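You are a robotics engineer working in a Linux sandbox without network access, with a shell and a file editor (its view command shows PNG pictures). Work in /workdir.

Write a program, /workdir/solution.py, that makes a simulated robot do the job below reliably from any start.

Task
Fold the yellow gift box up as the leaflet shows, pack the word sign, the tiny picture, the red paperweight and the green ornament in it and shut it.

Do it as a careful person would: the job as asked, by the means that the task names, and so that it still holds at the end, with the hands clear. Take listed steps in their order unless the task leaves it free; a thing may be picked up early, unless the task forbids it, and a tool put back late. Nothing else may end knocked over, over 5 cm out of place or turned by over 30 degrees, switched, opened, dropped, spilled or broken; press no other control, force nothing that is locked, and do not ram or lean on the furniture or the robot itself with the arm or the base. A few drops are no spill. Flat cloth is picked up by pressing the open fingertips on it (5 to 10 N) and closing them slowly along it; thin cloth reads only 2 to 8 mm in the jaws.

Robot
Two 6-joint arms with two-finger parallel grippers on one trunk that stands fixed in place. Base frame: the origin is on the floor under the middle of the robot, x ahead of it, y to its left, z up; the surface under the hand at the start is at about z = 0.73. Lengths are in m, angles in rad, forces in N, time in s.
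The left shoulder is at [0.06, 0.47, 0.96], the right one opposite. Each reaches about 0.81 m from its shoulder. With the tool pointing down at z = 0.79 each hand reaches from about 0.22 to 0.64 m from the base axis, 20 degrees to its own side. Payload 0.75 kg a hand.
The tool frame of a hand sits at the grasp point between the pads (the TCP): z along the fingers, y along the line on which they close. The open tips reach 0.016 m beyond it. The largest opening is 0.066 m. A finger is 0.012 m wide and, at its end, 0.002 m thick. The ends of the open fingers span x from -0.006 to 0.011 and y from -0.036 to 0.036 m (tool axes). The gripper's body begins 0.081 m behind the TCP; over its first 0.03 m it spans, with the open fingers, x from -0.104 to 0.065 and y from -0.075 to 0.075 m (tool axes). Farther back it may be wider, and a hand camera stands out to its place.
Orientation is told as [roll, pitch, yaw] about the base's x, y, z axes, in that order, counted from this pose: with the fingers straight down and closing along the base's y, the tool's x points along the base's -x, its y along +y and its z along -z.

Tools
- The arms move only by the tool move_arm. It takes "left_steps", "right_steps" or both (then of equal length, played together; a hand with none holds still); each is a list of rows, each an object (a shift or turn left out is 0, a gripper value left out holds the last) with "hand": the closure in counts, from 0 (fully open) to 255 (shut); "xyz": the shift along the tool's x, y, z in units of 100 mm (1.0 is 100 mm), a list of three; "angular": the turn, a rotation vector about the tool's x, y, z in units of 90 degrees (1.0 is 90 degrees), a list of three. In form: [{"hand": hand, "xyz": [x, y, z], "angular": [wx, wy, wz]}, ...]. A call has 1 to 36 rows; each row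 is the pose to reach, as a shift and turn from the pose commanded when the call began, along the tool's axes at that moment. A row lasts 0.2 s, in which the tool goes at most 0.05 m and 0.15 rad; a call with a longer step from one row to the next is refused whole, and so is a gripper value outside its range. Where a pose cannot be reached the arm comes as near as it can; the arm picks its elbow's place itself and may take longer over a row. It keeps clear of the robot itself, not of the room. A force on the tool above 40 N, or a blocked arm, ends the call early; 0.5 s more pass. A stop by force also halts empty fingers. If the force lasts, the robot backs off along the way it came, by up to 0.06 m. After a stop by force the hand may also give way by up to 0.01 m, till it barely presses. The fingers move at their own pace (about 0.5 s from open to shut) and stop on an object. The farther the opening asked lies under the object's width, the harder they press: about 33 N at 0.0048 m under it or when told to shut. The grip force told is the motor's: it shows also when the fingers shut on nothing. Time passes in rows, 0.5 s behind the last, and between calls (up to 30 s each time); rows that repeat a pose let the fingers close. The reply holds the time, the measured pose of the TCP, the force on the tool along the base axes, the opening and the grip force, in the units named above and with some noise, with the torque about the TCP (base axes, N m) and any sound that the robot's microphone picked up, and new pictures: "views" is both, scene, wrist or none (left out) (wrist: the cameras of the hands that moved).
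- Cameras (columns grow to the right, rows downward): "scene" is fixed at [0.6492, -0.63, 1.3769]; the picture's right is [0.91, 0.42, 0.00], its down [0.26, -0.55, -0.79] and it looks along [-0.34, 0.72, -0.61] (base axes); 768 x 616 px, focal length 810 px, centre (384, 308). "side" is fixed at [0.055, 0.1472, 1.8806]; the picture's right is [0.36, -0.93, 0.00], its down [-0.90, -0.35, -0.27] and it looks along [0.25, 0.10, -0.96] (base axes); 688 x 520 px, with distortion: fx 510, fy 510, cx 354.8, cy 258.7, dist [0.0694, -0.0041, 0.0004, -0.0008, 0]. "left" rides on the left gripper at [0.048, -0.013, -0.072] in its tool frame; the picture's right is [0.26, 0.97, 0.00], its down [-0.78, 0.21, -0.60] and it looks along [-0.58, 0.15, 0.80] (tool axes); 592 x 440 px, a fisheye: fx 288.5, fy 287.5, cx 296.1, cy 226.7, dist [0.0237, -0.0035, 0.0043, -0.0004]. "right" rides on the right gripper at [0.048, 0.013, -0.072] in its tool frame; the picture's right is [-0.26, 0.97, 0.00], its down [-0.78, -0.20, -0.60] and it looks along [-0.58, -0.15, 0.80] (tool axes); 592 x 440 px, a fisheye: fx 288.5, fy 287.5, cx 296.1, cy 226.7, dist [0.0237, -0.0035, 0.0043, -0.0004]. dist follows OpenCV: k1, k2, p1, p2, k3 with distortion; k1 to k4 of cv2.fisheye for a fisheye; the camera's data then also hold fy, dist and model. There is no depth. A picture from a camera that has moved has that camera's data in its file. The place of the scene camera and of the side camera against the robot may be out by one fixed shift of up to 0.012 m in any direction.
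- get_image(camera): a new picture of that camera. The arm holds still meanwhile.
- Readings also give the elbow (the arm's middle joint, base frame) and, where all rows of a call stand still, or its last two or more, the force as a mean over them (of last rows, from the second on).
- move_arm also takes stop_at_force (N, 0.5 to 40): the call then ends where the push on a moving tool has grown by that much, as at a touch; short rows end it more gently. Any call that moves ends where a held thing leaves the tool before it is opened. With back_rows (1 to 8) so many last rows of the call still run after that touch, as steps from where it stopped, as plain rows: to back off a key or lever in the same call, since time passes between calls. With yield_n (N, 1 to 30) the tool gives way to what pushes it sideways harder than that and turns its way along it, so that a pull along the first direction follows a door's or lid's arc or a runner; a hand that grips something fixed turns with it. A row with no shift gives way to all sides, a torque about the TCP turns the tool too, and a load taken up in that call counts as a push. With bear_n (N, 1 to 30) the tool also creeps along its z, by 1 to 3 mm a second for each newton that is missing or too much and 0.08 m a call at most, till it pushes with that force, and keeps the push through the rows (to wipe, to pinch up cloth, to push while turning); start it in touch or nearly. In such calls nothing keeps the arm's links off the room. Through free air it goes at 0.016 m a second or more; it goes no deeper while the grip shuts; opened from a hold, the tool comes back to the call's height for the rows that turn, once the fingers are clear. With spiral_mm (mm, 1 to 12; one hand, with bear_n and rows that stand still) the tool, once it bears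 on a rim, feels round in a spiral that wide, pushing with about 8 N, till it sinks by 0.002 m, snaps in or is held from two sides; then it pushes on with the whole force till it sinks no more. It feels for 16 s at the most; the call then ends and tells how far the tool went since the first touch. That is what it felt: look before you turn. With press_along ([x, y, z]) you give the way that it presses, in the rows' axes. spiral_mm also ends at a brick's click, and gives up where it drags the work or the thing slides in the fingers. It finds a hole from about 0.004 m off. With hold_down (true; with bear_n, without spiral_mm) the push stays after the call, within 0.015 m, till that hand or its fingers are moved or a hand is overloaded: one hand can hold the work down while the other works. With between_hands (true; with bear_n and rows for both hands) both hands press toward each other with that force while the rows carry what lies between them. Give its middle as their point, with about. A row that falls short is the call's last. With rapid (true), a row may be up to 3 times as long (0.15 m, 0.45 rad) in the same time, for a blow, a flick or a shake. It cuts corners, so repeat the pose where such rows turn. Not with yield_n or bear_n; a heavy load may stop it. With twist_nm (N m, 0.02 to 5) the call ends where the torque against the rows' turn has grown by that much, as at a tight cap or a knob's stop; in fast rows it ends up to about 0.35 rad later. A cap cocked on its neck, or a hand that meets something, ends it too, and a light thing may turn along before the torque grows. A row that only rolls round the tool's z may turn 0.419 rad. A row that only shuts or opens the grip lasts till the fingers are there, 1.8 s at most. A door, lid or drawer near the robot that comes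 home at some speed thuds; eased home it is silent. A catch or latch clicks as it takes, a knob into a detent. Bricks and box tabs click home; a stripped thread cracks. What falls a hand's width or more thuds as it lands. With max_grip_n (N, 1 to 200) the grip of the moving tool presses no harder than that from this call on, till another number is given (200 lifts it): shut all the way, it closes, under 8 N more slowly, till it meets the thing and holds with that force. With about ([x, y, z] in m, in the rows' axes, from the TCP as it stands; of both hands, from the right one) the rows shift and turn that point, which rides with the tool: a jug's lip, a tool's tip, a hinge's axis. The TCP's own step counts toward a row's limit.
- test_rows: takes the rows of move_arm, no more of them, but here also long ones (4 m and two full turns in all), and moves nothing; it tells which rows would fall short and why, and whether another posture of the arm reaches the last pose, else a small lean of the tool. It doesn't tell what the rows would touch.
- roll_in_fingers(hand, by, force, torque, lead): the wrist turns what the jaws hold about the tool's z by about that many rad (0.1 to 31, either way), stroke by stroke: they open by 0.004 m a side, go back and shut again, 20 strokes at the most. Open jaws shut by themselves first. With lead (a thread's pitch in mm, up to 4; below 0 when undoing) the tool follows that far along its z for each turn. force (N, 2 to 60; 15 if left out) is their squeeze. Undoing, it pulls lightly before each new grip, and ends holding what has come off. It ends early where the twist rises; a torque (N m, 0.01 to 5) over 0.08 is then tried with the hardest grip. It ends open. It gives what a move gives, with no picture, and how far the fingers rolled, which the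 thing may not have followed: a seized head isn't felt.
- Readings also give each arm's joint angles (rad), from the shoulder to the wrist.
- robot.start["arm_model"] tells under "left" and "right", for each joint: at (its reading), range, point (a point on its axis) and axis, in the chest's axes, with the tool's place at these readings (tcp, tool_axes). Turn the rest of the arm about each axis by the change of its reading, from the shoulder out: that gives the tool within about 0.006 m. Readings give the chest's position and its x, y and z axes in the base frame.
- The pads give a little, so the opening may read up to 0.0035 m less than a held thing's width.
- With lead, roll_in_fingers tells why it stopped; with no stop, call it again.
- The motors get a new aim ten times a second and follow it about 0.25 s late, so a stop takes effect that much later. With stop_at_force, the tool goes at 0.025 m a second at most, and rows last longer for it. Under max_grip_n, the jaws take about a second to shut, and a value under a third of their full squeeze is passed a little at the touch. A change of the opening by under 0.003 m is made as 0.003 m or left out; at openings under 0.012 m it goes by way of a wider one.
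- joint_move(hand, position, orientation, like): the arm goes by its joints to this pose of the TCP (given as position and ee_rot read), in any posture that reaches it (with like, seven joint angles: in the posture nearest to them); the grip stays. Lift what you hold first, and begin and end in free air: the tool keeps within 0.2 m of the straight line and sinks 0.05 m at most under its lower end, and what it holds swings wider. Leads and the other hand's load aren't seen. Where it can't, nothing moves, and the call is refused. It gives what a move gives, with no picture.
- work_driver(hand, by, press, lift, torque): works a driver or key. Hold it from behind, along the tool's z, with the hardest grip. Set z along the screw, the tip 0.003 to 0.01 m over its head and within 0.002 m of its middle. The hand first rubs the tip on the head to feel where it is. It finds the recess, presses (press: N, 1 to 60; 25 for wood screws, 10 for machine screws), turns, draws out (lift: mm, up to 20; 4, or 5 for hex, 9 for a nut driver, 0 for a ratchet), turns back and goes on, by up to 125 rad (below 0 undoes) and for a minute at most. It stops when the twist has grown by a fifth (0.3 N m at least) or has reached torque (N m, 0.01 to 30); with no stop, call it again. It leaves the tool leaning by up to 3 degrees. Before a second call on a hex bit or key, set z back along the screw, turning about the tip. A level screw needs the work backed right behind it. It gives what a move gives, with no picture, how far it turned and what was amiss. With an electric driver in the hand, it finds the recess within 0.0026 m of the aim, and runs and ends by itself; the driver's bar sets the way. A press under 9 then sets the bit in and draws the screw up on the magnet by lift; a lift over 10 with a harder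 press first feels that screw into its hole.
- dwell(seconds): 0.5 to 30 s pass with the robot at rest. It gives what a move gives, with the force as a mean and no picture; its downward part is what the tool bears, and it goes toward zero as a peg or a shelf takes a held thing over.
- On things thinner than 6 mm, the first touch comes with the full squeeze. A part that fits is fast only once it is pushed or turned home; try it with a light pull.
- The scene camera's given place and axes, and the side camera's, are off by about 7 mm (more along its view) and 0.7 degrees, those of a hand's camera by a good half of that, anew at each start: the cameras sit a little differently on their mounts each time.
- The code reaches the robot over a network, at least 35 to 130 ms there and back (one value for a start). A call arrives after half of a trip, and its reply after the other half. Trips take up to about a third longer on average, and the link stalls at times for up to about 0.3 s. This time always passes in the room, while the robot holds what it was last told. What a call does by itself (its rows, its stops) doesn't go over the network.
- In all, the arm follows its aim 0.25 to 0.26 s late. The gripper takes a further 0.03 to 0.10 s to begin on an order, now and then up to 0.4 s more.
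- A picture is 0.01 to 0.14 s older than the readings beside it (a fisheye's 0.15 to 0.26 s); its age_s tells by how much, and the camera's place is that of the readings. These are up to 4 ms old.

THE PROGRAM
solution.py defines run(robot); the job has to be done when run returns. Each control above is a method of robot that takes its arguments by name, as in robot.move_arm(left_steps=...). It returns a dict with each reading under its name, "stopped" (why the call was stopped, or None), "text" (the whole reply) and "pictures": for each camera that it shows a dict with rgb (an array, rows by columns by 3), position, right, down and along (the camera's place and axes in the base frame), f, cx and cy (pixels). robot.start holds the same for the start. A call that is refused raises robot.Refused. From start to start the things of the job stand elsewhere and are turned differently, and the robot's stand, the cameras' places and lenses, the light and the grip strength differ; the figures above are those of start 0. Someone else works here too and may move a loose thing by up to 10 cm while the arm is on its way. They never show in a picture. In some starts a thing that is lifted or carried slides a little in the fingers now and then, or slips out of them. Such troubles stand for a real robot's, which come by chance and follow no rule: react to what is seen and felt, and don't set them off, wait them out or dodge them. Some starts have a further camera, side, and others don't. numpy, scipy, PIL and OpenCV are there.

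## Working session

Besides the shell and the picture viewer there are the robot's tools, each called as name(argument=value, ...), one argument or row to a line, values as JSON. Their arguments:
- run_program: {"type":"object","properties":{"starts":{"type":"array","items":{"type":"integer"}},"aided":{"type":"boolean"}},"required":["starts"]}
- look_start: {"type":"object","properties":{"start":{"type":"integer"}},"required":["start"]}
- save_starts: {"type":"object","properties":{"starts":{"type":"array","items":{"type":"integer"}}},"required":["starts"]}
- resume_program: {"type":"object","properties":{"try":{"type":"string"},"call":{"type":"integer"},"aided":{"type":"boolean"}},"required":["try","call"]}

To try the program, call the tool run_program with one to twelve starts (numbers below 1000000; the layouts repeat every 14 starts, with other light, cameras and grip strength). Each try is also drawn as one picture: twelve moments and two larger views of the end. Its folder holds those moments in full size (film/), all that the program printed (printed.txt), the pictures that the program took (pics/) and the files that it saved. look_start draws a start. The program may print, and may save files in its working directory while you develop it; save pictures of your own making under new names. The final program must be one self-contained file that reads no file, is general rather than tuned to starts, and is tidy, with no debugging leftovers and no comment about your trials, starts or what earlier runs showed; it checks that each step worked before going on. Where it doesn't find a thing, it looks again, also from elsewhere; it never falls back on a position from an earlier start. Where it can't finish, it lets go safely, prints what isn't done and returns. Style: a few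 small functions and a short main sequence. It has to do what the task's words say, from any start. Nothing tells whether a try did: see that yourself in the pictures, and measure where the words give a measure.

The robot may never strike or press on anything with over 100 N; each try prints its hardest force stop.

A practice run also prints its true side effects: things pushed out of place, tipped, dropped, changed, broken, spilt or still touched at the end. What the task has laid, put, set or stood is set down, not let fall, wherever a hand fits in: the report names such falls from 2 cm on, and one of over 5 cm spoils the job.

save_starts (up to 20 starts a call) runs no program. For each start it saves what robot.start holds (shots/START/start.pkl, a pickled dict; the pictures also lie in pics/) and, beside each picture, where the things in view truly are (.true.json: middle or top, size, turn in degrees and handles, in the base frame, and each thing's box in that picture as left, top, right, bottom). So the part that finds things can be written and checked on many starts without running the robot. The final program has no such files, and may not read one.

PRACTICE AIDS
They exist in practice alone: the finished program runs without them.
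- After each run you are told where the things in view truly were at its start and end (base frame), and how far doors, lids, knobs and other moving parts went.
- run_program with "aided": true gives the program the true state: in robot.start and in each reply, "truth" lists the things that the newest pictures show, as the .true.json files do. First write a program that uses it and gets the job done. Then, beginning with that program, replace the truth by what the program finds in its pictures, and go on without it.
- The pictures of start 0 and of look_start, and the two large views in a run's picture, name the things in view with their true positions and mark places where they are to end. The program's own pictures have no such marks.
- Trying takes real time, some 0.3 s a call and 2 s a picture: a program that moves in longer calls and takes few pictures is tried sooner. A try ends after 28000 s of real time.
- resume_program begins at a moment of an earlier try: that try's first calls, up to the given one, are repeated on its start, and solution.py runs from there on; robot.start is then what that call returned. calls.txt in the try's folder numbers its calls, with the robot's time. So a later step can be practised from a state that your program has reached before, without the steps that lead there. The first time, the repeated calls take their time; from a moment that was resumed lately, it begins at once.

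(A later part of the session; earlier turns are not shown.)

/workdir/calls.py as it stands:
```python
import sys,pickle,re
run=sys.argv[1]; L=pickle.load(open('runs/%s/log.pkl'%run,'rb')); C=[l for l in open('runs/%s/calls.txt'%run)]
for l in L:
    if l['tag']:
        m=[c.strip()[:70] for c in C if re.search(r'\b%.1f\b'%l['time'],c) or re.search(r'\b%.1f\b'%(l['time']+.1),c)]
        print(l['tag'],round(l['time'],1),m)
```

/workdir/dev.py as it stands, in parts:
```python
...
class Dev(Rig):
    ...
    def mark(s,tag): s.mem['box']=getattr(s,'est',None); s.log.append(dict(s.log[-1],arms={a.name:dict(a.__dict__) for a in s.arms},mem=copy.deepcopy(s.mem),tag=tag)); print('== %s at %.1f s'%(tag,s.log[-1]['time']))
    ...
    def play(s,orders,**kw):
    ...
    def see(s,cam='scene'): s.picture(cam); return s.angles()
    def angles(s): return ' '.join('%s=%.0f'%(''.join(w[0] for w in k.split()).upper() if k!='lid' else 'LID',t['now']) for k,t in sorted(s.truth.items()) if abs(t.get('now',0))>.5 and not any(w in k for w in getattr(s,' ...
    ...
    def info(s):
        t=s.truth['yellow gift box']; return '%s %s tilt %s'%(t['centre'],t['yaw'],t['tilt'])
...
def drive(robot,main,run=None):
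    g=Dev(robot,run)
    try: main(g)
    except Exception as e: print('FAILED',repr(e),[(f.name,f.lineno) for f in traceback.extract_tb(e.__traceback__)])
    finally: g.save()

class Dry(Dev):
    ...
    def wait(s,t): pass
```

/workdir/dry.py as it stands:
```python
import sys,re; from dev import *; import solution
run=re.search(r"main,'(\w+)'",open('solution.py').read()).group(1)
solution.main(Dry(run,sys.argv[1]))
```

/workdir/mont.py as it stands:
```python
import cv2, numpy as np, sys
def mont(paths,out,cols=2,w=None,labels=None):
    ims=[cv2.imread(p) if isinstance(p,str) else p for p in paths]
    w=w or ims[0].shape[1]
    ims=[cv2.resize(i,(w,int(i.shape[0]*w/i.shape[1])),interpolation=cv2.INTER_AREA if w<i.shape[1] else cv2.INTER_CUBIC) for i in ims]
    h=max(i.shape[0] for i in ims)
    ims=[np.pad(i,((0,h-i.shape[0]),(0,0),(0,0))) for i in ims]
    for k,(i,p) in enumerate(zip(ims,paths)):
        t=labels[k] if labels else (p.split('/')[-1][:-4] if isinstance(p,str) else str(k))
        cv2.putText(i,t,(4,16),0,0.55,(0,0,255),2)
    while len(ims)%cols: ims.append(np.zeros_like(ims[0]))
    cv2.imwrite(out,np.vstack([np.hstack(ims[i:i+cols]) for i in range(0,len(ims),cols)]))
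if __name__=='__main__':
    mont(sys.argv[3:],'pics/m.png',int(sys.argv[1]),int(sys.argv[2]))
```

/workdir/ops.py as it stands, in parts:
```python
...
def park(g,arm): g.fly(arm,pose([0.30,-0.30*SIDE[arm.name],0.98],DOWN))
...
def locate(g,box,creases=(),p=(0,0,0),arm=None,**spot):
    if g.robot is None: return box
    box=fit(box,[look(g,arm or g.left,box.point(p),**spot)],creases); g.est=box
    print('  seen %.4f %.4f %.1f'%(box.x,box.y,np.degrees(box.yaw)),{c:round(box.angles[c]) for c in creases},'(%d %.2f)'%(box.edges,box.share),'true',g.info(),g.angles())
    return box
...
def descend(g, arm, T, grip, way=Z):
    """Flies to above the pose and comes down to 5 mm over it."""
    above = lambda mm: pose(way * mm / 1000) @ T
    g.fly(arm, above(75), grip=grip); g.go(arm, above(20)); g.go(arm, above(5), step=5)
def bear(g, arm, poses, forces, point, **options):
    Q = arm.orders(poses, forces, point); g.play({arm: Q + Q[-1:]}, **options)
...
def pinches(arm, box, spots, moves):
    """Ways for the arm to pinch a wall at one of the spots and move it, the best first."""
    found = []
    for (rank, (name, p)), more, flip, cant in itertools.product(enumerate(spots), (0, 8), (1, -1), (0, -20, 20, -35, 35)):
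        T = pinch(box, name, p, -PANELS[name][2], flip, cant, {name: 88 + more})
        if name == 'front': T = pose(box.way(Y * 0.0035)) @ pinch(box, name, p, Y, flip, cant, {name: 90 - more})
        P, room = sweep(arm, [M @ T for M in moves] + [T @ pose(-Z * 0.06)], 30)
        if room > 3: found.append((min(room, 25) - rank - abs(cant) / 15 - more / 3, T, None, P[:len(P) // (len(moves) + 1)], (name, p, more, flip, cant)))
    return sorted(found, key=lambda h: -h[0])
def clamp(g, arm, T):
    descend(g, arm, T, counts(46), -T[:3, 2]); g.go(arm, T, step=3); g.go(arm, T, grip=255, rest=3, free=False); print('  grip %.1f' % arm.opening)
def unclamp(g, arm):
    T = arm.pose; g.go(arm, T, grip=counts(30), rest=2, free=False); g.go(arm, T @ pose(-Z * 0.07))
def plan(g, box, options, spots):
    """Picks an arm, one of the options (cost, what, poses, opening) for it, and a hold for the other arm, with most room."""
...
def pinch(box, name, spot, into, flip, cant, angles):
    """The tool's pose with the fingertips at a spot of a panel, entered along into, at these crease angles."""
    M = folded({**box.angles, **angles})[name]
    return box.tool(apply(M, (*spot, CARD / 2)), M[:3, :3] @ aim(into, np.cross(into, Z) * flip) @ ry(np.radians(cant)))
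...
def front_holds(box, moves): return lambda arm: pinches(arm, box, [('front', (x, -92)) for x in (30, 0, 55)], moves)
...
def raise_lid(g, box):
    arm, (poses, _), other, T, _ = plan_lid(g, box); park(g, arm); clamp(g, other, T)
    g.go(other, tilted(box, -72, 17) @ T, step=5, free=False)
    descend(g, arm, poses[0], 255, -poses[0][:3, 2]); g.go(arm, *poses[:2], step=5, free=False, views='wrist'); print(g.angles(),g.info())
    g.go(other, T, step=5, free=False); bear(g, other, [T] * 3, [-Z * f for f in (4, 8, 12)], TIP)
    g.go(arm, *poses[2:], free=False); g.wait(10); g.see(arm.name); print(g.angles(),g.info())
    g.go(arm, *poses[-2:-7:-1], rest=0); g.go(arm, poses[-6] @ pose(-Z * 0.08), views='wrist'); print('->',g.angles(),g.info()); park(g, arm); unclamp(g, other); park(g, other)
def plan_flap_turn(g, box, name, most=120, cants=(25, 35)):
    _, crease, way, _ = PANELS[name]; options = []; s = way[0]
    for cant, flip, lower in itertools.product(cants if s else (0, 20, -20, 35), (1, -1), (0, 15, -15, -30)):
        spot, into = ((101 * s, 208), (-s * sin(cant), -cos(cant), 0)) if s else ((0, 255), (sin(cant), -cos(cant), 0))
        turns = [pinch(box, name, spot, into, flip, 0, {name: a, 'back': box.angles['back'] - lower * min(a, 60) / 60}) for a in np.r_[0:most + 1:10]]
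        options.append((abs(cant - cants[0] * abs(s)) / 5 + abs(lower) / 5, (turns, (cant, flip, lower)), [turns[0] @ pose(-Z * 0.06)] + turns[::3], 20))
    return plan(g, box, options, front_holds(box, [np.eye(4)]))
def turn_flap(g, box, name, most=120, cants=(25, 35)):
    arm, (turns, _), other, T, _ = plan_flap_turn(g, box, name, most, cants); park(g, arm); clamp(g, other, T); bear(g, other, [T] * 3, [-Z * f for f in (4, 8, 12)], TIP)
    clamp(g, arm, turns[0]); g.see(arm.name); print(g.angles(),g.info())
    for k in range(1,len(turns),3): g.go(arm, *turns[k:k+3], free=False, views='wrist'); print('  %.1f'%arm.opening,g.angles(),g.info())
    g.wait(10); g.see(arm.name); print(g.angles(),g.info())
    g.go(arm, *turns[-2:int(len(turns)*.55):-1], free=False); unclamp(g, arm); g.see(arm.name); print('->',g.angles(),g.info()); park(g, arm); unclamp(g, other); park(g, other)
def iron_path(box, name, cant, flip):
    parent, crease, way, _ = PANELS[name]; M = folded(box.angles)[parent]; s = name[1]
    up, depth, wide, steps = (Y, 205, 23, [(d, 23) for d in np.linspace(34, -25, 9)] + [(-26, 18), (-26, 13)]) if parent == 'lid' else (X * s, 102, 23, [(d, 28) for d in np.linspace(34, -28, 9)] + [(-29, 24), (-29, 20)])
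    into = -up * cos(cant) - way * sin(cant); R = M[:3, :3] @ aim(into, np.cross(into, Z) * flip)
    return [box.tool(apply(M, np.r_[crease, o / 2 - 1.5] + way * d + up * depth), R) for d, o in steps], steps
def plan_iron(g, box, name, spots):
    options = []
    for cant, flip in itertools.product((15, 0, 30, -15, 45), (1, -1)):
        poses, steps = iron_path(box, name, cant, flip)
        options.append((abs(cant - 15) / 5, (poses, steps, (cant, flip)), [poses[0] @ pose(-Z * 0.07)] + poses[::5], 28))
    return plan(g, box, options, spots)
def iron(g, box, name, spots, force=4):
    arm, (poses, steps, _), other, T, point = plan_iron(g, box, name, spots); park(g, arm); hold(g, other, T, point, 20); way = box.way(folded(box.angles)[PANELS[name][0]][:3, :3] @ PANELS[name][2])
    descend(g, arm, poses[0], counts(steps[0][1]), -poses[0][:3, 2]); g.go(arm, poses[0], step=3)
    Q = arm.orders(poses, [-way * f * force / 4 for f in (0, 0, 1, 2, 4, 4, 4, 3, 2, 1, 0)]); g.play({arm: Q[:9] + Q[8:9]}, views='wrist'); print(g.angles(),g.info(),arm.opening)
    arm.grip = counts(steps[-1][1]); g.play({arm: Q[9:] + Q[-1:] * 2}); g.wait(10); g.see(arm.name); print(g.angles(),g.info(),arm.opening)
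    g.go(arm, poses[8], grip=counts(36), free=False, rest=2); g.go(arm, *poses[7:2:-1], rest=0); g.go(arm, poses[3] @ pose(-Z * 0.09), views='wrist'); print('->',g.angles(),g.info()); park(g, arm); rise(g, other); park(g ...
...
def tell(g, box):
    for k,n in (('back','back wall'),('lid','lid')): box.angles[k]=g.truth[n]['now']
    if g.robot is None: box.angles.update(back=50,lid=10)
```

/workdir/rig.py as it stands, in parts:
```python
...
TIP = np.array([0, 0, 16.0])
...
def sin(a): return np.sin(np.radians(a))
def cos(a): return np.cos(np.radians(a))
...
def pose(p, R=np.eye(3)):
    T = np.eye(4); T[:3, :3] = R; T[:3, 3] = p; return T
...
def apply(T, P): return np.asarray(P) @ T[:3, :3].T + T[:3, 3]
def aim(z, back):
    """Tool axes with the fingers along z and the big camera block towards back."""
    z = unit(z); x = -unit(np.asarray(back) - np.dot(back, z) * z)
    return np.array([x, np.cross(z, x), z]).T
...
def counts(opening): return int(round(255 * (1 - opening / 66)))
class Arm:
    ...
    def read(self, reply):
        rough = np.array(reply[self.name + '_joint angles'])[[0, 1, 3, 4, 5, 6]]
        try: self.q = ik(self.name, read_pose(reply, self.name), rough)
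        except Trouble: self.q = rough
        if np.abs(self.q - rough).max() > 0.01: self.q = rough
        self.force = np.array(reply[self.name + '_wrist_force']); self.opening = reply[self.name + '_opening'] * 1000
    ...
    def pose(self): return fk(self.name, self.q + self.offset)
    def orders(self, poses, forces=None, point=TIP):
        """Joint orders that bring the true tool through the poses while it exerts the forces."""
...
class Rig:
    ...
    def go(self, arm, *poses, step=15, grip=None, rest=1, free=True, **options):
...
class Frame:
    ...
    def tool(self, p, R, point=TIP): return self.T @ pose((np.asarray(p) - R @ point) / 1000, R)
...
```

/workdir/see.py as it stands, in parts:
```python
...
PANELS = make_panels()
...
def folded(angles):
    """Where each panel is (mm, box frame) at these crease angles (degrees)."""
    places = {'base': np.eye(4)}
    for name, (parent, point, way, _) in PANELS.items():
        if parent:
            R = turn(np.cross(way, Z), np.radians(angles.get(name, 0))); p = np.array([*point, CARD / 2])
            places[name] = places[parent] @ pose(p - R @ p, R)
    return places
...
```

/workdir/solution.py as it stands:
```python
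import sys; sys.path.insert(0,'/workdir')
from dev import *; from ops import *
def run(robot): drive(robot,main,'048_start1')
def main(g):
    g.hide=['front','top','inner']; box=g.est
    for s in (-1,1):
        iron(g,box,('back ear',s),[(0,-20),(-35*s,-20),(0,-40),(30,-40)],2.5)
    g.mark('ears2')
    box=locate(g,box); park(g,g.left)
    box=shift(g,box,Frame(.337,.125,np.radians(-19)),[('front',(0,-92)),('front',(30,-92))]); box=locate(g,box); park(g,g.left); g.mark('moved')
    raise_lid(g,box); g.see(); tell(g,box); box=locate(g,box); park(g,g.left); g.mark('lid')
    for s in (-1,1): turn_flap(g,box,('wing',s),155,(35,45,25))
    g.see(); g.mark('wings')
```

```bash
cd /workdir && sed -i 's/for a in np.r_\[0:most + 1:10\]\]/for a in np.linspace(0, most, 16)]/' ops.py && sed -i 's/Frame(.337,.125,np.radians(-19))/Frame(.328,.135,np.radians(-18))/' solution.py && python3 dry.py latched | cut -c1-100 | grep -E 'plan|shift|!!|Trouble'
```

```text
  plan 26 left (30, -1) hold ((35, -20), 10, 0, 90)
  plan 24 left (30, 1) hold ((-35, -20), 10, 0, -45)
  shift left ('front', (0, -92), 0, 1, 0)
  plan 14 left (-70, 35, 0) hold ('front', (30, -92), 8, 1, 0)
  plan 24 left (25, -1, 15) hold ('front', (30, -92), 8, 1, 0)
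  plan 24 left (25, -1, -15) hold ('front', (30, -92), 8, 1, -20)
```

resume_program(
  try="runs/048_start1",
  call=313,
  aided=true,
)

```text
start 1: the program ran to its end; ended at 1079 s after 93 calls; force stops 1, the hardest at 41 N; side effects: gift box front is still touched; gift box inner is still touched; gift box left dust is still touched; picture: runs/050_start1/film.png
truly, at the start (base frame, m): yellow gift box middle [0.292, 0.093, 0.731], turned -47.0 degrees; word sign middle [0.559, -0.056, 0.75], turned -60.0 degrees; yellow gift box inside top [0.293, 0.094, 0.733], turned -47.0 degrees; tiny picture middle [0.596, -0.151, 0.748], turned -74.0 degrees; red paperweight middle [0.466, -0.092, 0.751], turned -52.0 degrees; green ornament middle [0.504, -0.179, 0.75], turned -86.0 degrees; yellow gift box back wall middle [0.358, 0.154, 0.731], turned to -0.0 degrees (shut 90.0, open 0.0); yellow gift box right back ear middle [0.429, 0.076, 0.731], turned to 0.0 degrees (shut 90.0, open 0.0); yellow gift box right side middle [0.363, 0.015, 0.731], turned to 0.0 degrees (shut 90.0, open 0.0); yellow gift box left back ear middle [0.287, 0.231, 0.731], turned to 0.0 degrees (shut 90.0, open 0.0); yellow gift box lid middle [0.421, 0.211, 0.731], turned to -0.0 degrees (shut 90.0, open 0.0); yellow gift box left side middle [0.221, 0.17, 0.731], turned to 0.0 degrees (shut 90.0, open 0.0); yellow gift box right front ear middle [0.296, -0.046, 0.731], turned to 0.0 degrees (shut 90.0, open 0.0); yellow gift box front wall middle [0.225, 0.032, 0.731], turned to -0.0 degrees (shut 90.0, open 0.0); yellow gift box right lid wing middle [0.488, 0.143, 0.731], turned to 0.0 degrees (shut 90.0, open 0.0); yellow gift box left lid wing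 middle [0.358, 0.283, 0.731], turned to 0.0 degrees (shut 90.0, open 0.0)
truly, at the end (base frame, m): yellow gift box middle [0.325, 0.118, 0.731], turned -20.0 degrees; word sign middle [0.559, -0.056, 0.75], turned -60.0 degrees; yellow gift box inside top [0.325, 0.119, 0.733], turned -20.0 degrees; tiny picture middle [0.596, -0.151, 0.748], turned -74.0 degrees; red paperweight middle [0.466, -0.092, 0.751], turned -52.0 degrees; green ornament middle [0.504, -0.179, 0.75], turned -86.0 degrees; yellow gift box wall top middle [0.302, 0.054, 0.771], turned to 82.8 degrees (shut 90.0, open 0.0); yellow gift box inner wall middle [0.303, 0.057, 0.752], turned to 97.8 degrees (shut 90.0, open 0.0); yellow gift box front wall middle [0.301, 0.051, 0.751], turned to 89.4 degrees (shut 90.0, open 0.0); yellow gift box left lid wing middle [0.276, 0.264, 0.799], turned to 1.6 degrees (shut 90.0, open 0.0); yellow gift box right side middle [0.405, 0.089, 0.751], turned to 91.9 degrees (shut 90.0, open 0.0); yellow gift box left front ear middle [0.244, 0.075, 0.752], turned to 89.5 degrees (shut 90.0, open 0.0); yellow gift box lid flap middle [0.371, 0.245, 0.875], turned to 1.1 degrees (shut 90.0, open 0.0); yellow gift box lid middle [0.366, 0.232, 0.796], turned to 79.6 degrees (shut 90.0, open 0.0); yellow gift box left back ear middle [0.289, 0.208, 0.751], turned to 75.6 degrees (shut 90.0, open 0.0); yellow gift box left side middle [0.244, 0.147, 0.751], turned to 88.5 degrees (shut 90.0, open 0.0)
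truly, parts that move: yellow gift box back wall turns from 90 (shut) to 0 (open) degrees: -0 at the start, -0.9 to 7.6 on the way, 6.7 at the end; yellow gift box right back ear turns from 90 (shut) to 0 (open) degrees: 0 at the start, 0 to 163.5 on the way, 95 at the end; yellow gift box right side turns from 90 (shut) to 0 (open) degrees: 0 at the start, 0 to 92 on the way, 91.9 at the end; yellow gift box left back ear turns from 90 (shut) to 0 (open) degrees: 0 at the start, 0 to 123.2 on the way, 75.6 at the end; yellow gift box lid turns from 90 (shut) to 0 (open) degrees: -0 at the start, -1.2 to 104.5 on the way, 79.6 at the end; yellow gift box left side turns from 90 (shut) to 0 (open) degrees: 0 at the start, 0 to 92 on the way, 88.5 at the end; yellow gift box right front ear turns from 90 (shut) to 0 (open) degrees: 0 at the start, 0 to 89.5 on the way, 89.5 at the end; yellow gift box front wall turns from 90 (shut) to 0 (open) degrees: -0 at the start, -0 to 90.5 on the way, 89.4 at the end
restored 321 824.6 824.6 latched
  plan 26 left (30, -1) hold ((35, -20), 10, 0, 90)
LBE=99 LS=89 RBE=84 RS=90 [0.35, 0.063, 0.731] -22.0 tilt 0 29.3
LBE=102 LS=92 RBE=84 RS=90 [0.352, 0.061, 0.731] -20.0 tilt 0 20.9
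-> LBE=76 LS=92 RBE=84 RS=90 [0.352, 0.061, 0.731] -20.0 tilt 0
  plan 24 left (30, 1) hold ((-35, -20), 10, 0, -45)
LBE=76 LS=92 RBE=148 RS=90 [0.352, 0.061, 0.731] -20.0 tilt 0 28.1
LBE=76 LS=92 RBE=164 RS=92 [0.351, 0.063, 0.731] -19.0 tilt 0 20.299999999999997
-> LBE=76 LS=92 RBE=95 RS=92 [0.351, 0.063, 0.731] -19.0 tilt 0
== ears2 at 940.6 s
  seen 0.3626 0.0695 -17.0 {} (170 0.60) true [0.352, 0.063, 0.731] -19.0 tilt 0 LBE=76 LS=92 RBE=95 RS=92
  shift left ('front', (0, -92), 0, 1, 0)
  grip 8.4
  seen 0.3296 0.1344 -17.4 {} (177 0.66) true [0.32, 0.13, 0.732] -20.0 tilt 0 LBE=76 LS=92 RBE=95 RS=92
== moved at 977.8 s
  plan 12 left (-70, 35, 0) hold ('front', (30, -92), 8, 1, 0)
  grip 8.7
BW=-1 LBE=76 LS=92 LID=-1 RBE=95 RS=92 [0.315, 0.122, 0.761] -18.0 tilt 23
BW=-1 LBE=76 LLW=2 LS=88 LID=104 LF=1 RBE=95 RS=92 [0.319, 0.128, 0.743] -18.0 tilt 9
-> BW=8 LBE=76 LLW=2 LS=88 LID=59 LF=1 RBE=95 RS=92 [0.319, 0.128, 0.741] -18.0 tilt 8
  seen 0.3251 0.1315 -16.0 {} (204 0.74) true [0.318, 0.127, 0.731] -18.0 tilt 0 BW=5 LBE=76 LLW=1 LS=88 LID=55 LF=1 RBE=95 RS=92
== lid at 1056.5 s
  plan 12 left (25, -1, 15) hold ('front', (30, -92), 8, 1, 0)
  grip 8.7
   >> 1079s stopped in row 4 (left hand): the force on the tool passed its limit at 41 N (the readings are from after the stop); the commanded pose is now the measured one
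FAILED Trouble('the arm was stopped by force') [('drive', 57), ('main', 12), ('turn_flap', 248), ('clamp', 71), ('go', 135), ('play', 44), ('send', 45), ('play', 122)]
```

```bash
cd /workdir && ls runs/050_start1/pics/*.png; python3 mont.py 3 500 $(ls runs/050_start1/pics/*.png | sed -n '1,3p;9,14p') 
```

```text
runs/050_start1/pics/382_left.png
runs/050_start1/pics/385_left.png
runs/050_start1/pics/388_left.png
runs/050_start1/pics/403_left.png
runs/050_start1/pics/406_left.png
runs/050_start1/pics/409_left.png
runs/050_start1/pics/416_left.png
runs/050_start1/pics/428_left.png
runs/050_start1/pics/442_left.png
runs/050_start1/pics/447_left.png
runs/050_start1/pics/449_left.png
runs/050_start1/pics/455_scene.png
runs/050_start1/pics/457_left.png
```

View /workdir/pics/m.png

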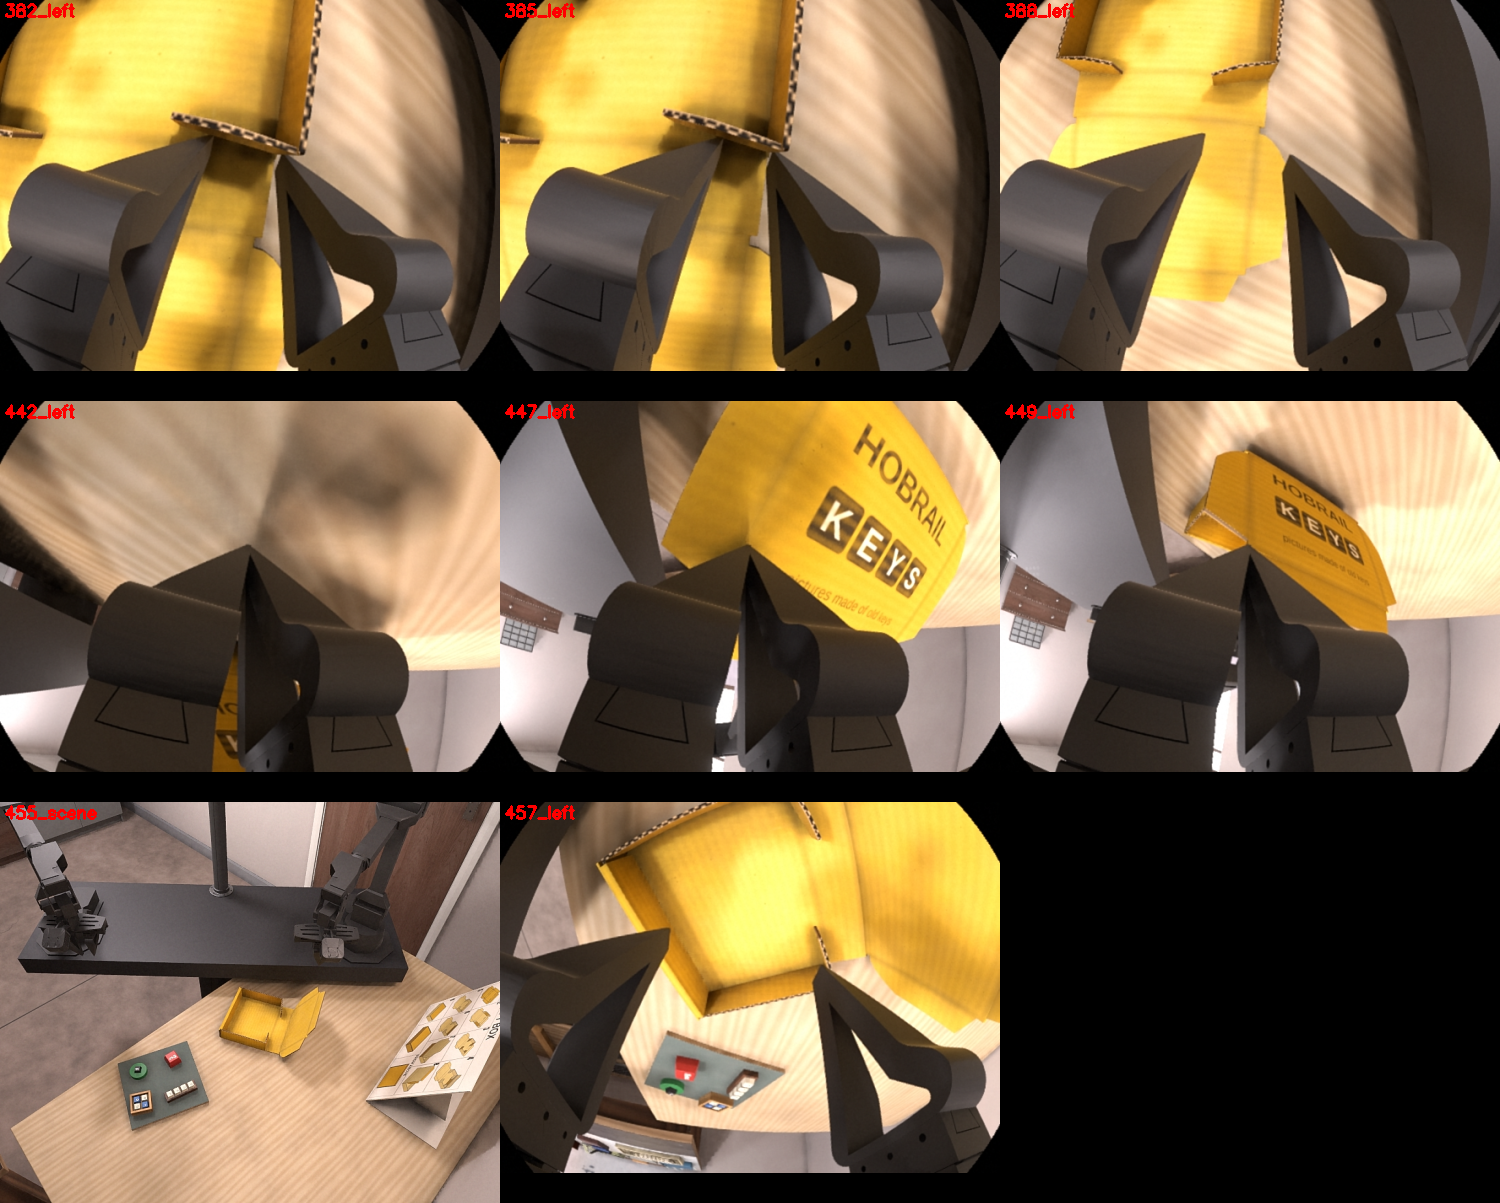

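```bash
cd /workdir && python3 calls.py 050_start1 | tail -4
python3 - <<'E'
s=open('ops.py').read()
s=s.replace("enumerate(spots), (0, 8), (1, -1), (0, -20, 20, -35, 35)):\n        T = pinch(box, name, p, -PANELS[name][2], flip, cant, {name: 88 + more})\n        if name == 'front': T","enumerate(spots), (0, 8), (1, -1), (0, -20, 20, -35, 35, -50, 50)):\n        if name == 'front' and more: continue\n        T = pinch(box, name, p, -PANELS[name][2], flip, cant, {name: 88 + more})\n        if name == 'front': T")
s=s.replace("up, depth, wide, steps = (Y, 205, 23, [(d, 23) for d in np.linspace(34, -25, 9)] + [(-26, 18), (-26, 13)]) if parent == 'lid' else (X * s, 102, 23, [(d, 28) for d in np.linspace(34, -28, 9)] + [(-29, 24), (-29, 20)])",
"up, depth, steps = (Y, 205, [(d, 28) for d in np.linspace(34, -25, 9)] + [(-26, 18), (-26, 13)]) if parent == 'lid' else (X * s, 102, [(d, 32) for d in np.linspace(34, -28, 9)] + [(-29, 25), (-29, 20)])")
s=s.replace("np.r_[crease, o / 2 - 1.5] + way * d + up * depth), R) for d, o in steps], steps","np.r_[crease, o / 2 - np.interp(d, (-25, -5), (1.5, 7))] + way * d + up * depth), R) for d, o in steps], steps")
open('ops.py','w').write(s)
E
cat > solution.py <<'E'
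import sys; sys.path.insert(0,'/workdir')
from dev import *; from ops import *
def run(robot): drive(robot,main,'050_start1')
def main(g):
    g.hide=['front','top','inner']; box=g.est
    for s in (-1,):
        iron(g,box,('back ear',s),[(0,-20),(-35*s,-20),(0,-40),(30,-40)],2.5)
    box=locate(g,box); park(g,g.left); g.mark('ears3')
    raise_lid(g,box); g.see(); tell(g,box); box=locate(g,box); park(g,g.left); g.mark('lid')
    for s in (-1,1): turn_flap(g,box,('wing',s),155,(35,45,25))
    g.see(); g.mark('wings')
E
python3 dry.py moved | cut -c1-100 | grep -E 'plan|shift|!!|Trouble'
```

```text
latched 824.6 ['313 824.6 s move_arm']
ears2 940.6 ['353 940.6 s move_arm']
moved 977.8 ['368 977.8 s move_arm']
lid 1056.5 ['395 1056.5 s move_arm']
  plan 10 left (30, -1) hold ((0, -20), 40, 0, 90)
  plan 11 left (-70, 35, 0) hold ('front', (30, -92), 0, 1, -20)
  plan 15 left (25, -1, 15) hold ('front', (30, -92), 0, 1, -20)
  plan 15 left (25, -1, 0) hold ('front', (30, -92), 0, 1, -20)
```

resume_program(
  try="runs/050_start1",
  call=368,
  aided=true,
)

```text
start 1: the program ran to its end; ended at 1261 s after 107 calls; force stops 0; side effects: none; picture: runs/051_start1/film.png
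truly, at the start (base frame, m): yellow gift box middle [0.292, 0.093, 0.731], turned -47.0 degrees; word sign middle [0.559, -0.056, 0.75], turned -60.0 degrees; yellow gift box inside top [0.293, 0.094, 0.733], turned -47.0 degrees; tiny picture middle [0.596, -0.151, 0.748], turned -74.0 degrees; red paperweight middle [0.466, -0.092, 0.751], turned -52.0 degrees; green ornament middle [0.504, -0.179, 0.75], turned -86.0 degrees; yellow gift box back wall middle [0.358, 0.154, 0.731], turned to -0.0 degrees (shut 90.0, open 0.0); yellow gift box right back ear middle [0.429, 0.076, 0.731], turned to 0.0 degrees (shut 90.0, open 0.0); yellow gift box right side middle [0.363, 0.015, 0.731], turned to 0.0 degrees (shut 90.0, open 0.0); yellow gift box left back ear middle [0.287, 0.231, 0.731], turned to 0.0 degrees (shut 90.0, open 0.0); yellow gift box lid middle [0.421, 0.211, 0.731], turned to -0.0 degrees (shut 90.0, open 0.0); yellow gift box left side middle [0.221, 0.17, 0.731], turned to 0.0 degrees (shut 90.0, open 0.0); yellow gift box right front ear middle [0.296, -0.046, 0.731], turned to 0.0 degrees (shut 90.0, open 0.0); yellow gift box front wall middle [0.225, 0.032, 0.731], turned to -0.0 degrees (shut 90.0, open 0.0); yellow gift box right lid wing middle [0.488, 0.143, 0.731], turned to 0.0 degrees (shut 90.0, open 0.0); yellow gift box left lid wing middle [0.358, 0.283, 0.731], turned to 0.0 degrees (shut 90.0, open 0.0)
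truly, at the end (base frame, m): yellow gift box middle [0.325, 0.124, 0.731], turned -19.0 degrees; word sign middle [0.559, -0.056, 0.75], turned -60.0 degrees; yellow gift box inside top [0.326, 0.126, 0.733], turned -19.0 degrees; tiny picture middle [0.596, -0.151, 0.748], turned -74.0 degrees; red paperweight middle [0.466, -0.092, 0.751], turned -52.0 degrees; green ornament middle [0.504, -0.179, 0.75], turned -86.0 degrees; yellow gift box lid flap middle [0.393, 0.322, 0.855], turned to -1.3 degrees (shut 90.0, open 0.0); yellow gift box left lid wing middle [0.292, 0.284, 0.815], turned to 82.2 degrees (shut 90.0, open 0.0); yellow gift box lid middle [0.373, 0.264, 0.802], turned to -4.0 degrees (shut 90.0, open 0.0); yellow gift box left back ear middle [0.287, 0.208, 0.751], turned to 91.7 degrees (shut 90.0, open 0.0); yellow gift box right lid wing middle [0.464, 0.235, 0.804], turned to 0.1 degrees (shut 90.0, open 0.0); yellow gift box back wall middle [0.353, 0.204, 0.745], turned to 45.0 degrees (shut 90.0, open 0.0); yellow gift box left side middle [0.244, 0.152, 0.751], turned to 89.5 degrees (shut 90.0, open 0.0); yellow gift box right back ear middle [0.406, 0.166, 0.75], turned to 94.9 degrees (shut 90.0, open 0.0); yellow gift box wall top middle [0.303, 0.06, 0.771], turned to 90.2 degrees (shut 90.0, open 0.0); yellow gift box right side middle [0.405, 0.097, 0.751], turned to 91.8 degrees (shut 90.0, open 0.0)
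truly, parts that move: yellow gift box back wall turns from 90 (shut) to 0 (open) degrees: -0 at the start, -0.5 to 47.2 on the way, 45 at the end; yellow gift box right back ear turns from 90 (shut) to 0 (open) degrees: 0 at the start, 0 to 163.5 on the way, 94.9 at the end; yellow gift box right side turns from 90 (shut) to 0 (open) degrees: 0 at the start, 0 to 92 on the way, 91.8 at the end; yellow gift box left back ear turns from 90 (shut) to 0 (open) degrees: 0 at the start, 0 to 156.3 on the way, 91.7 at the end; yellow gift box lid turns from 90 (shut) to 0 (open) degrees: -0 at the start, -17 to 26 on the way, -4 at the end; yellow gift box left side turns from 90 (shut) to 0 (open) degrees: 0 at the start, 0 to 92 on the way, 89.5 at the end; yellow gift box right front ear turns from 90 (shut) to 0 (open) degrees: 0 at the start, 0 to 89.6 on the way, 89.6 at the end; yellow gift box front wall turns from 90 (shut) to 0 (open) degrees: -0 at the start, -0 to 90.6 on the way, 89.2 at the end
tored 378 977.8 977.8 moved
  plan 10 left (30, -1) hold ((0, -20), 40, 0, 90)
LBE=142 LS=92 RBE=95 RS=92 [0.32, 0.129, 0.731] -20.0 tilt 0 31.0
LBE=156 LS=92 RBE=95 RS=92 [0.322, 0.129, 0.731] -20.0 tilt 0 19.7
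-> LBE=92 LS=90 RBE=95 RS=92 [0.322, 0.129, 0.731] -20.0 tilt 0
  seen 0.3292 0.1322 -18.2 {} (208 0.72) true [0.321, 0.127, 0.732] -20.0 tilt 0 LBE=92 LS=90 RBE=95 RS=92
== ears3 at 1040.8 s
  plan 15 left (-70, 35, 0) hold ('front', (30, -92), 0, 1, -20)
  grip 8.7
LBE=92 LS=90 RBE=95 RS=92 [0.32, 0.122, 0.753] -19.0 tilt 16
LBE=94 LLW=2 LS=90 LID=26 LF=1 RBE=95 RS=92 [0.322, 0.127, 0.734] -20.0 tilt 2
-> BW=47 LBE=92 LLW=2 LS=90 LID=12 LF=1 RBE=95 RS=92 [0.322, 0.127, 0.732] -20.0 tilt 0
  seen 0.3293 0.1321 -17.7 {} (111 0.44) true [0.322, 0.127, 0.731] -20.0 tilt 0 BW=47 LBE=92 LLW=2 LS=90 LID=11 LF=1 RBE=95 RS=92
== lid at 1120.8 s
  plan 18 left (25, -1, 15) hold ('front', (30, -92), 0, 1, -20)
  grip 8.7
  grip 2.0
BW=46 LBE=92 LS=90 LID=10 LF=1 RBE=95 RS=92 [0.32, 0.128, 0.732] -19.0 tilt 1
  2.0 BW=46 LBE=92 LLW=29 LS=90 LID=7 LF=1 RBE=95 RS=92 [0.321, 0.128, 0.732] -19.0 tilt 0
  2.0 BW=46 LBE=92 LLW=61 LS=90 LID=6 LF=1 RBE=95 RS=92 [0.322, 0.128, 0.732] -19.0 tilt 0
  2.0 BW=46 LBE=92 LLW=92 LS=90 LID=6 LF=1 RBE=95 RS=92 [0.322, 0.127, 0.732] -20.0 tilt 0
  2.0 BW=46 LBE=92 LLW=123 LS=90 LID=7 LF=-8 RBE=95 RS=92 [0.324, 0.127, 0.731] -21.0 tilt 0
  5.5 BW=46 LBE=92 LLW=138 LS=90 LID=-17 LF=-7 RBE=95 RS=92 [0.324, 0.126, 0.732] -21.0 tilt 1
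BW=46 LBE=92 LLW=138 LS=90 LID=-17 LF=-7 RBE=95 RS=92 [0.326, 0.125, 0.733] -21.0 tilt 1
-> BW=46 LBE=92 LLW=82 LS=90 LID=-5 LF=-1 RBE=95 RS=92 [0.325, 0.125, 0.732] -20.0 tilt 0
  plan 13 left (25, -1, -15) hold ('front', (0, -92), 0, 1, -20)
  grip 8.7
  grip 0.0
BW=45 LBE=92 LLW=82 LS=90 LID=-4 LF=-1 RBE=95 RS=92 [0.325, 0.124, 0.731] -19.0 tilt 0
  0.0 BW=45 LBE=92 LLW=82 LS=90 LID=-4 LF=-1 RBE=95 RS=92 [0.325, 0.124, 0.731] -19.0 tilt 0
  0.0 BW=45 LBE=92 LLW=82 LS=90 LID=-4 LF=-1 RBE=95 RS=92 [0.325, 0.124, 0.731] -19.0 tilt 0
  0.0 BW=45 LBE=92 LLW=82 LS=90 LID=-4 LF=-1 RBE=95 RS=92 [0.325, 0.124, 0.731] -19.0 tilt 0
  0.0 BW=45 LBE=92 LLW=82 LS=90 LID=-4 LF=-1 RBE=95 RS=92 [0.325, 0.124, 0.731] -19.0 tilt 0
  0.0 BW=45 LBE=92 LLW=82 LS=90 LID=-4 LF=-1 RBE=95 RS=92 [0.325, 0.124, 0.731] -19.0 tilt 0
BW=45 LBE=92 LLW=82 LS=90 LID=-4 LF=-1 RBE=95 RS=92 [0.325, 0.124, 0.731] -19.0 tilt 0
-> BW=45 LBE=92 LLW=82 LS=90 LID=-4 LF=-1 RBE=95 RS=92 [0.325, 0.124, 0.731] -19.0 tilt 0
== wings at 1261.1 s
```

```bash
cd /workdir && python3 calls.py 051_start1 | tail -3
python3 - <<'E'
s=open('ops.py').read()
s=s.replace("def clamp(g, arm, T):\n    descend(g, arm, T, counts(46), -T[:3, 2])","def clamp(g, arm, T, opening=46):\n    descend(g, arm, T, counts(opening), -T[:3, 2])")
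s=s.replace("((101 * s, 208),","((106 * s, 214),").replace("else ((0, 255), (sin(cant)","else ((0, 257), (sin(cant)")
i=s.index('def turn_flap'); j=s.index('def iron_path')
s=s[:i]+'''def turn_flap(g, box, name, most=120, cants=(25, 35)):
    arm, (turns, _), other, T, _ = plan_flap_turn(g, box, name, most, cants); park(g, arm); clamp(g, other, T); bear(g, other, [T] * 3, [-Z * f for f in (4, 8, 12)], TIP)
    clamp(g, arm, turns[0], 66); g.go(arm, *turns[1:], free=False)
    g.wait(10); g.see(arm.name); print('  %.1f'%arm.opening,g.angles(),g.info())
    g.go(arm, *turns[-2:int(len(turns)*.55):-1], free=False); unclamp(g, arm); g.see(arm.name); print('->',g.angles(),g.info()); park(g, arm); unclamp(g, other); park(g, other)
def iron_tuck(g, box):
    M = folded(box.angles)['lid']; options = []; steps = [(d, 30) for d in np.linspace(22, -34, 9)] + [(-35, 20), (-35, 11)]
    for cant, flip in itertools.product((0, 15, -15, 30), (1, -1)):
        into = np.array([sin(cant), -cos(cant), 0]); R = M[:3, :3] @ aim(into, np.cross(into, Z) * flip)
        poses = [box.tool(apply(M, (0, 241 + d, o / 2 - np.interp(d, (-25, -5), (1.5, 8)))), R) for d, o in steps]
        options.append((abs(cant) / 5, (poses, (cant, flip)), [poses[0] @ pose(-Z * 0.07)] + poses[::5], 30))
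    arm, (poses, _), other, T, _ = plan(g, box, options, front_holds(box, [np.eye(4)])); park(g, arm); clamp(g, other, T); bear(g, other, [T] * 3, [-Z * f for f in (4, 8, 12)], TIP)
    way = box.way(M[:3, 1]); descend(g, arm, poses[0], counts(30), -poses[0][:3, 2]); g.go(arm, poses[0], step=3,views='wrist'); print(g.angles(),g.info(),arm.opening)
    Q = arm.orders(poses, [-way * f for f in (0, 1, 2, 4, 4, 4, 4, 3, 2, 1, 0)]); g.play({arm: Q[:9] + Q[8:9]}, views='wrist'); print(g.angles(),g.info(),arm.opening)
    arm.grip = counts(steps[-1][1]); g.play({arm: Q[9:] + Q[-1:] * 2}); g.wait(10); g.see(arm.name); print(g.angles(),g.info(),arm.opening)
    g.go(arm, poses[8], grip=counts(45), free=False, rest=2); g.go(arm, poses[0] @ pose(-Z * 0.05), views='wrist'); print('->',g.angles(),g.info()); park(g, arm); unclamp(g, other); park(g, other)
'''+s[j:]
open('ops.py','w').write(s)
E
cat > solution.py <<'E'
import sys; sys.path.insert(0,'/workdir')
from dev import *; from ops import *
def run(robot): drive(robot,main,'051_start1')
def main(g):
    g.hide=['front','top','inner','ear']; box=g.est; tell(g,box); box=locate(g,box); park(g,g.left)
    for s in (1,-1): turn_flap(g,box,('wing',s),152,(30,25,20)); g.see(); tell(g,box)
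    g.mark('wings')
    turn_flap(g,box,'tuck',115); g.see(); tell(g,box); g.mark('tuck')
    iron_tuck(g,box); g.see(); g.mark('flaps')
E
python3 dry.py wings | cut -c1-100 | grep -E 'plan|shift|!!|Trouble'
```

```text
ears3 1040.8 ['391 1040.8 s move_arm']
lid 1120.8 ['418 1120.8 s move_arm']
wings 1261.1 ['474 1261.1 s move_arm', '475 1261.2 s get_image']
  plan 18 left (25, -1, 0) hold ('front', (30, -92), 0, 1, -20)
  plan 18 left (20, -1, 0) hold ('front', (30, -92), 0, 1, -20)
  plan 9 left (-20, -1, 15) hold ('front', (0, -92), 0, -1, 0)
   !! hands within 12 mm at 53s
  plan 18 left (0, 1) hold ('front', (30, -92), 0, 1, -20)
```

resume_program(
  try="runs/051_start1",
  call=475,
  aided=true,
)

```text
start 1: the program ran to its end; ended at 1535 s after 101 calls; force stops 0; side effects: none; picture: runs/052_start1/film.png
truly, at the start (base frame, m): yellow gift box middle [0.292, 0.093, 0.731], turned -47.0 degrees; word sign middle [0.559, -0.056, 0.75], turned -60.0 degrees; yellow gift box inside top [0.293, 0.094, 0.733], turned -47.0 degrees; tiny picture middle [0.596, -0.151, 0.748], turned -74.0 degrees; red paperweight middle [0.466, -0.092, 0.751], turned -52.0 degrees; green ornament middle [0.504, -0.179, 0.75], turned -86.0 degrees; yellow gift box back wall middle [0.358, 0.154, 0.731], turned to -0.0 degrees (shut 90.0, open 0.0); yellow gift box right back ear middle [0.429, 0.076, 0.731], turned to 0.0 degrees (shut 90.0, open 0.0); yellow gift box right side middle [0.363, 0.015, 0.731], turned to 0.0 degrees (shut 90.0, open 0.0); yellow gift box left back ear middle [0.287, 0.231, 0.731], turned to 0.0 degrees (shut 90.0, open 0.0); yellow gift box lid middle [0.421, 0.211, 0.731], turned to -0.0 degrees (shut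 90.0, open 0.0); yellow gift box left side middle [0.221, 0.17, 0.731], turned to 0.0 degrees (shut 90.0, open 0.0); yellow gift box right front ear middle [0.296, -0.046, 0.731], turned to 0.0 degrees (shut 90.0, open 0.0); yellow gift box front wall middle [0.225, 0.032, 0.731], turned to -0.0 degrees (shut 90.0, open 0.0); yellow gift box right lid wing middle [0.488, 0.143, 0.731], turned to 0.0 degrees (shut 90.0, open 0.0); yellow gift box left lid wing middle [0.358, 0.283, 0.731], turned to 0.0 degrees (shut 90.0, open 0.0)
truly, at the end (base frame, m): yellow gift box middle [0.325, 0.12, 0.731], turned -19.0 degrees; word sign middle [0.559, -0.056, 0.75], turned -60.0 degrees; yellow gift box inside top [0.326, 0.121, 0.733], turned -19.0 degrees; tiny picture middle [0.596, -0.151, 0.748], turned -74.0 degrees; red paperweight middle [0.466, -0.092, 0.751], turned -52.0 degrees; green ornament middle [0.504, -0.179, 0.75], turned -86.0 degrees; yellow gift box left lid wing middle [0.302, 0.307, 0.772], turned to 82.1 degrees (shut 90.0, open 0.0); yellow gift box lid flap middle [0.403, 0.344, 0.773], turned to 66.6 degrees (shut 90.0, open 0.0); yellow gift box lid middle [0.38, 0.277, 0.757], turned to -36.9 degrees (shut 90.0, open 0.0); yellow gift box left back ear middle [0.287, 0.204, 0.751], turned to 91.3 degrees (shut 90.0, open 0.0); yellow gift box back wall middle [0.353, 0.201, 0.744], turned to 38.3 degrees (shut 90.0, open 0.0); yellow gift box left side middle [0.244, 0.148, 0.751], turned to 89.1 degrees (shut 90.0, open 0.0); yellow gift box right lid wing middle [0.471, 0.248, 0.757], turned to 0.3 degrees (shut 90.0, open 0.0); yellow gift box right back ear middle [0.406, 0.161, 0.75], turned to 94.6 degrees (shut 90.0, open 0.0);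 yellow gift box wall top middle [0.303, 0.056, 0.771], turned to 86.0 degrees (shut 90.0, open 0.0); yellow gift box right side middle [0.405, 0.092, 0.751], turned to 91.8 degrees (shut 90.0, open 0.0)
truly, parts that move: yellow gift box back wall turns from 90 (shut) to 0 (open) degrees: -0 at the start, -0.5 to 86.2 on the way, 38.3 at the end; yellow gift box right back ear turns from 90 (shut) to 0 (open) degrees: 0 at the start, 0 to 95.2 on the way, 94.6 at the end; yellow gift box right side turns from 90 (shut) to 0 (open) degrees: 0 at the start, 0 to 91.9 on the way, 91.8 at the end; yellow gift box left back ear turns from 90 (shut) to 0 (open) degrees: 0 at the start, 0 to 156.3 on the way, 91.3 at the end; yellow gift box lid turns from 90 (shut) to 0 (open) degrees: -0 at the start, -70.7 to 26 on the way, -36.9 at the end; yellow gift box left side turns from 90 (shut) to 0 (open) degrees: 0 at the start, 0 to 92 on the way, 89.1 at the end; yellow gift box right front ear turns from 90 (shut) to 0 (open) degrees: 0 at the start, 0 to 89.8 on the way, 89.5 at the end; yellow gift box front wall turns from 90 (shut) to 0 (open) degrees: -0 at the start, -0 to 90.6 on the way, 89.2 at the end
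restored 488 1261.1 1261.2 wings
  seen 0.3330 0.1291 -17.2 {} (156 0.67) true [0.325, 0.124, 0.731] -19.0 tilt 0 BW=45 LLW=82 LS=90 LID=-4 LF=-1 RS=92
  plan 20 left (20, 1, 0) hold ('front', (0, -92), 0, 1, -20)
  grip 8.7
  grip 2.0
   >> 1306s stopped in row 12 (left hand): the held thing left the tool; the commanded pose is now the measured one
  0.0 BW=44 LLW=82 LS=89 LID=-3 LF=-1 RS=92 [0.321, 0.123, 0.731] -17.0 tilt 0
-> BW=41 LLW=82 LS=89 LID=-3 LF=-1 RS=92 [0.321, 0.123, 0.732] -17.0 tilt 0
  plan 20 left (20, -1, 0) hold ('front', (0, -92), 0, 1, -20)
  grip 8.7
  grip 0.0
  0.0 BW=41 LLW=82 LS=89 LID=-3 LF=-1 RS=92 [0.327, 0.121, 0.731] -21.0 tilt 0
-> BW=41 LLW=82 LS=89 LID=-3 LF=-1 RS=92 [0.327, 0.122, 0.731] -21.0 tilt 0
== wings at 1407.5 s
  plan 20 left (0, -1, 15) hold ('front', (0, -92), 0, 1, -20)
  grip 8.7
  grip 2.0
  2.0 BW=22 LLW=82 LS=89 LID=-3 LF=114 RS=92 [0.327, 0.123, 0.731] -19.0 tilt 0
-> BW=22 LLW=82 LS=89 LID=-4 LF=67 RS=92 [0.326, 0.123, 0.731] -19.0 tilt 0
== tuck at 1470.3 s
  plan 20 left (0, 1) hold ('front', (0, -92), 0, 1, -20)
  grip 8.7
BW=31 LLW=82 LS=89 LID=-4 LF=67 RS=92 [0.325, 0.122, 0.731] -18.0 tilt 0 29.9
BW=76 LLW=82 LS=89 LID=-51 LF=67 RS=92 [0.326, 0.119, 0.731] -20.0 tilt 0 30.200000000000003
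BW=86 LLW=82 LS=89 LID=-71 LF=67 RS=92 [0.325, 0.119, 0.731] -20.0 tilt 0 11.0
-> BW=38 LLW=82 LS=89 LID=-27 LF=67 RS=92 [0.325, 0.119, 0.731] -19.0 tilt 0
== flaps at 1535.2 s
```

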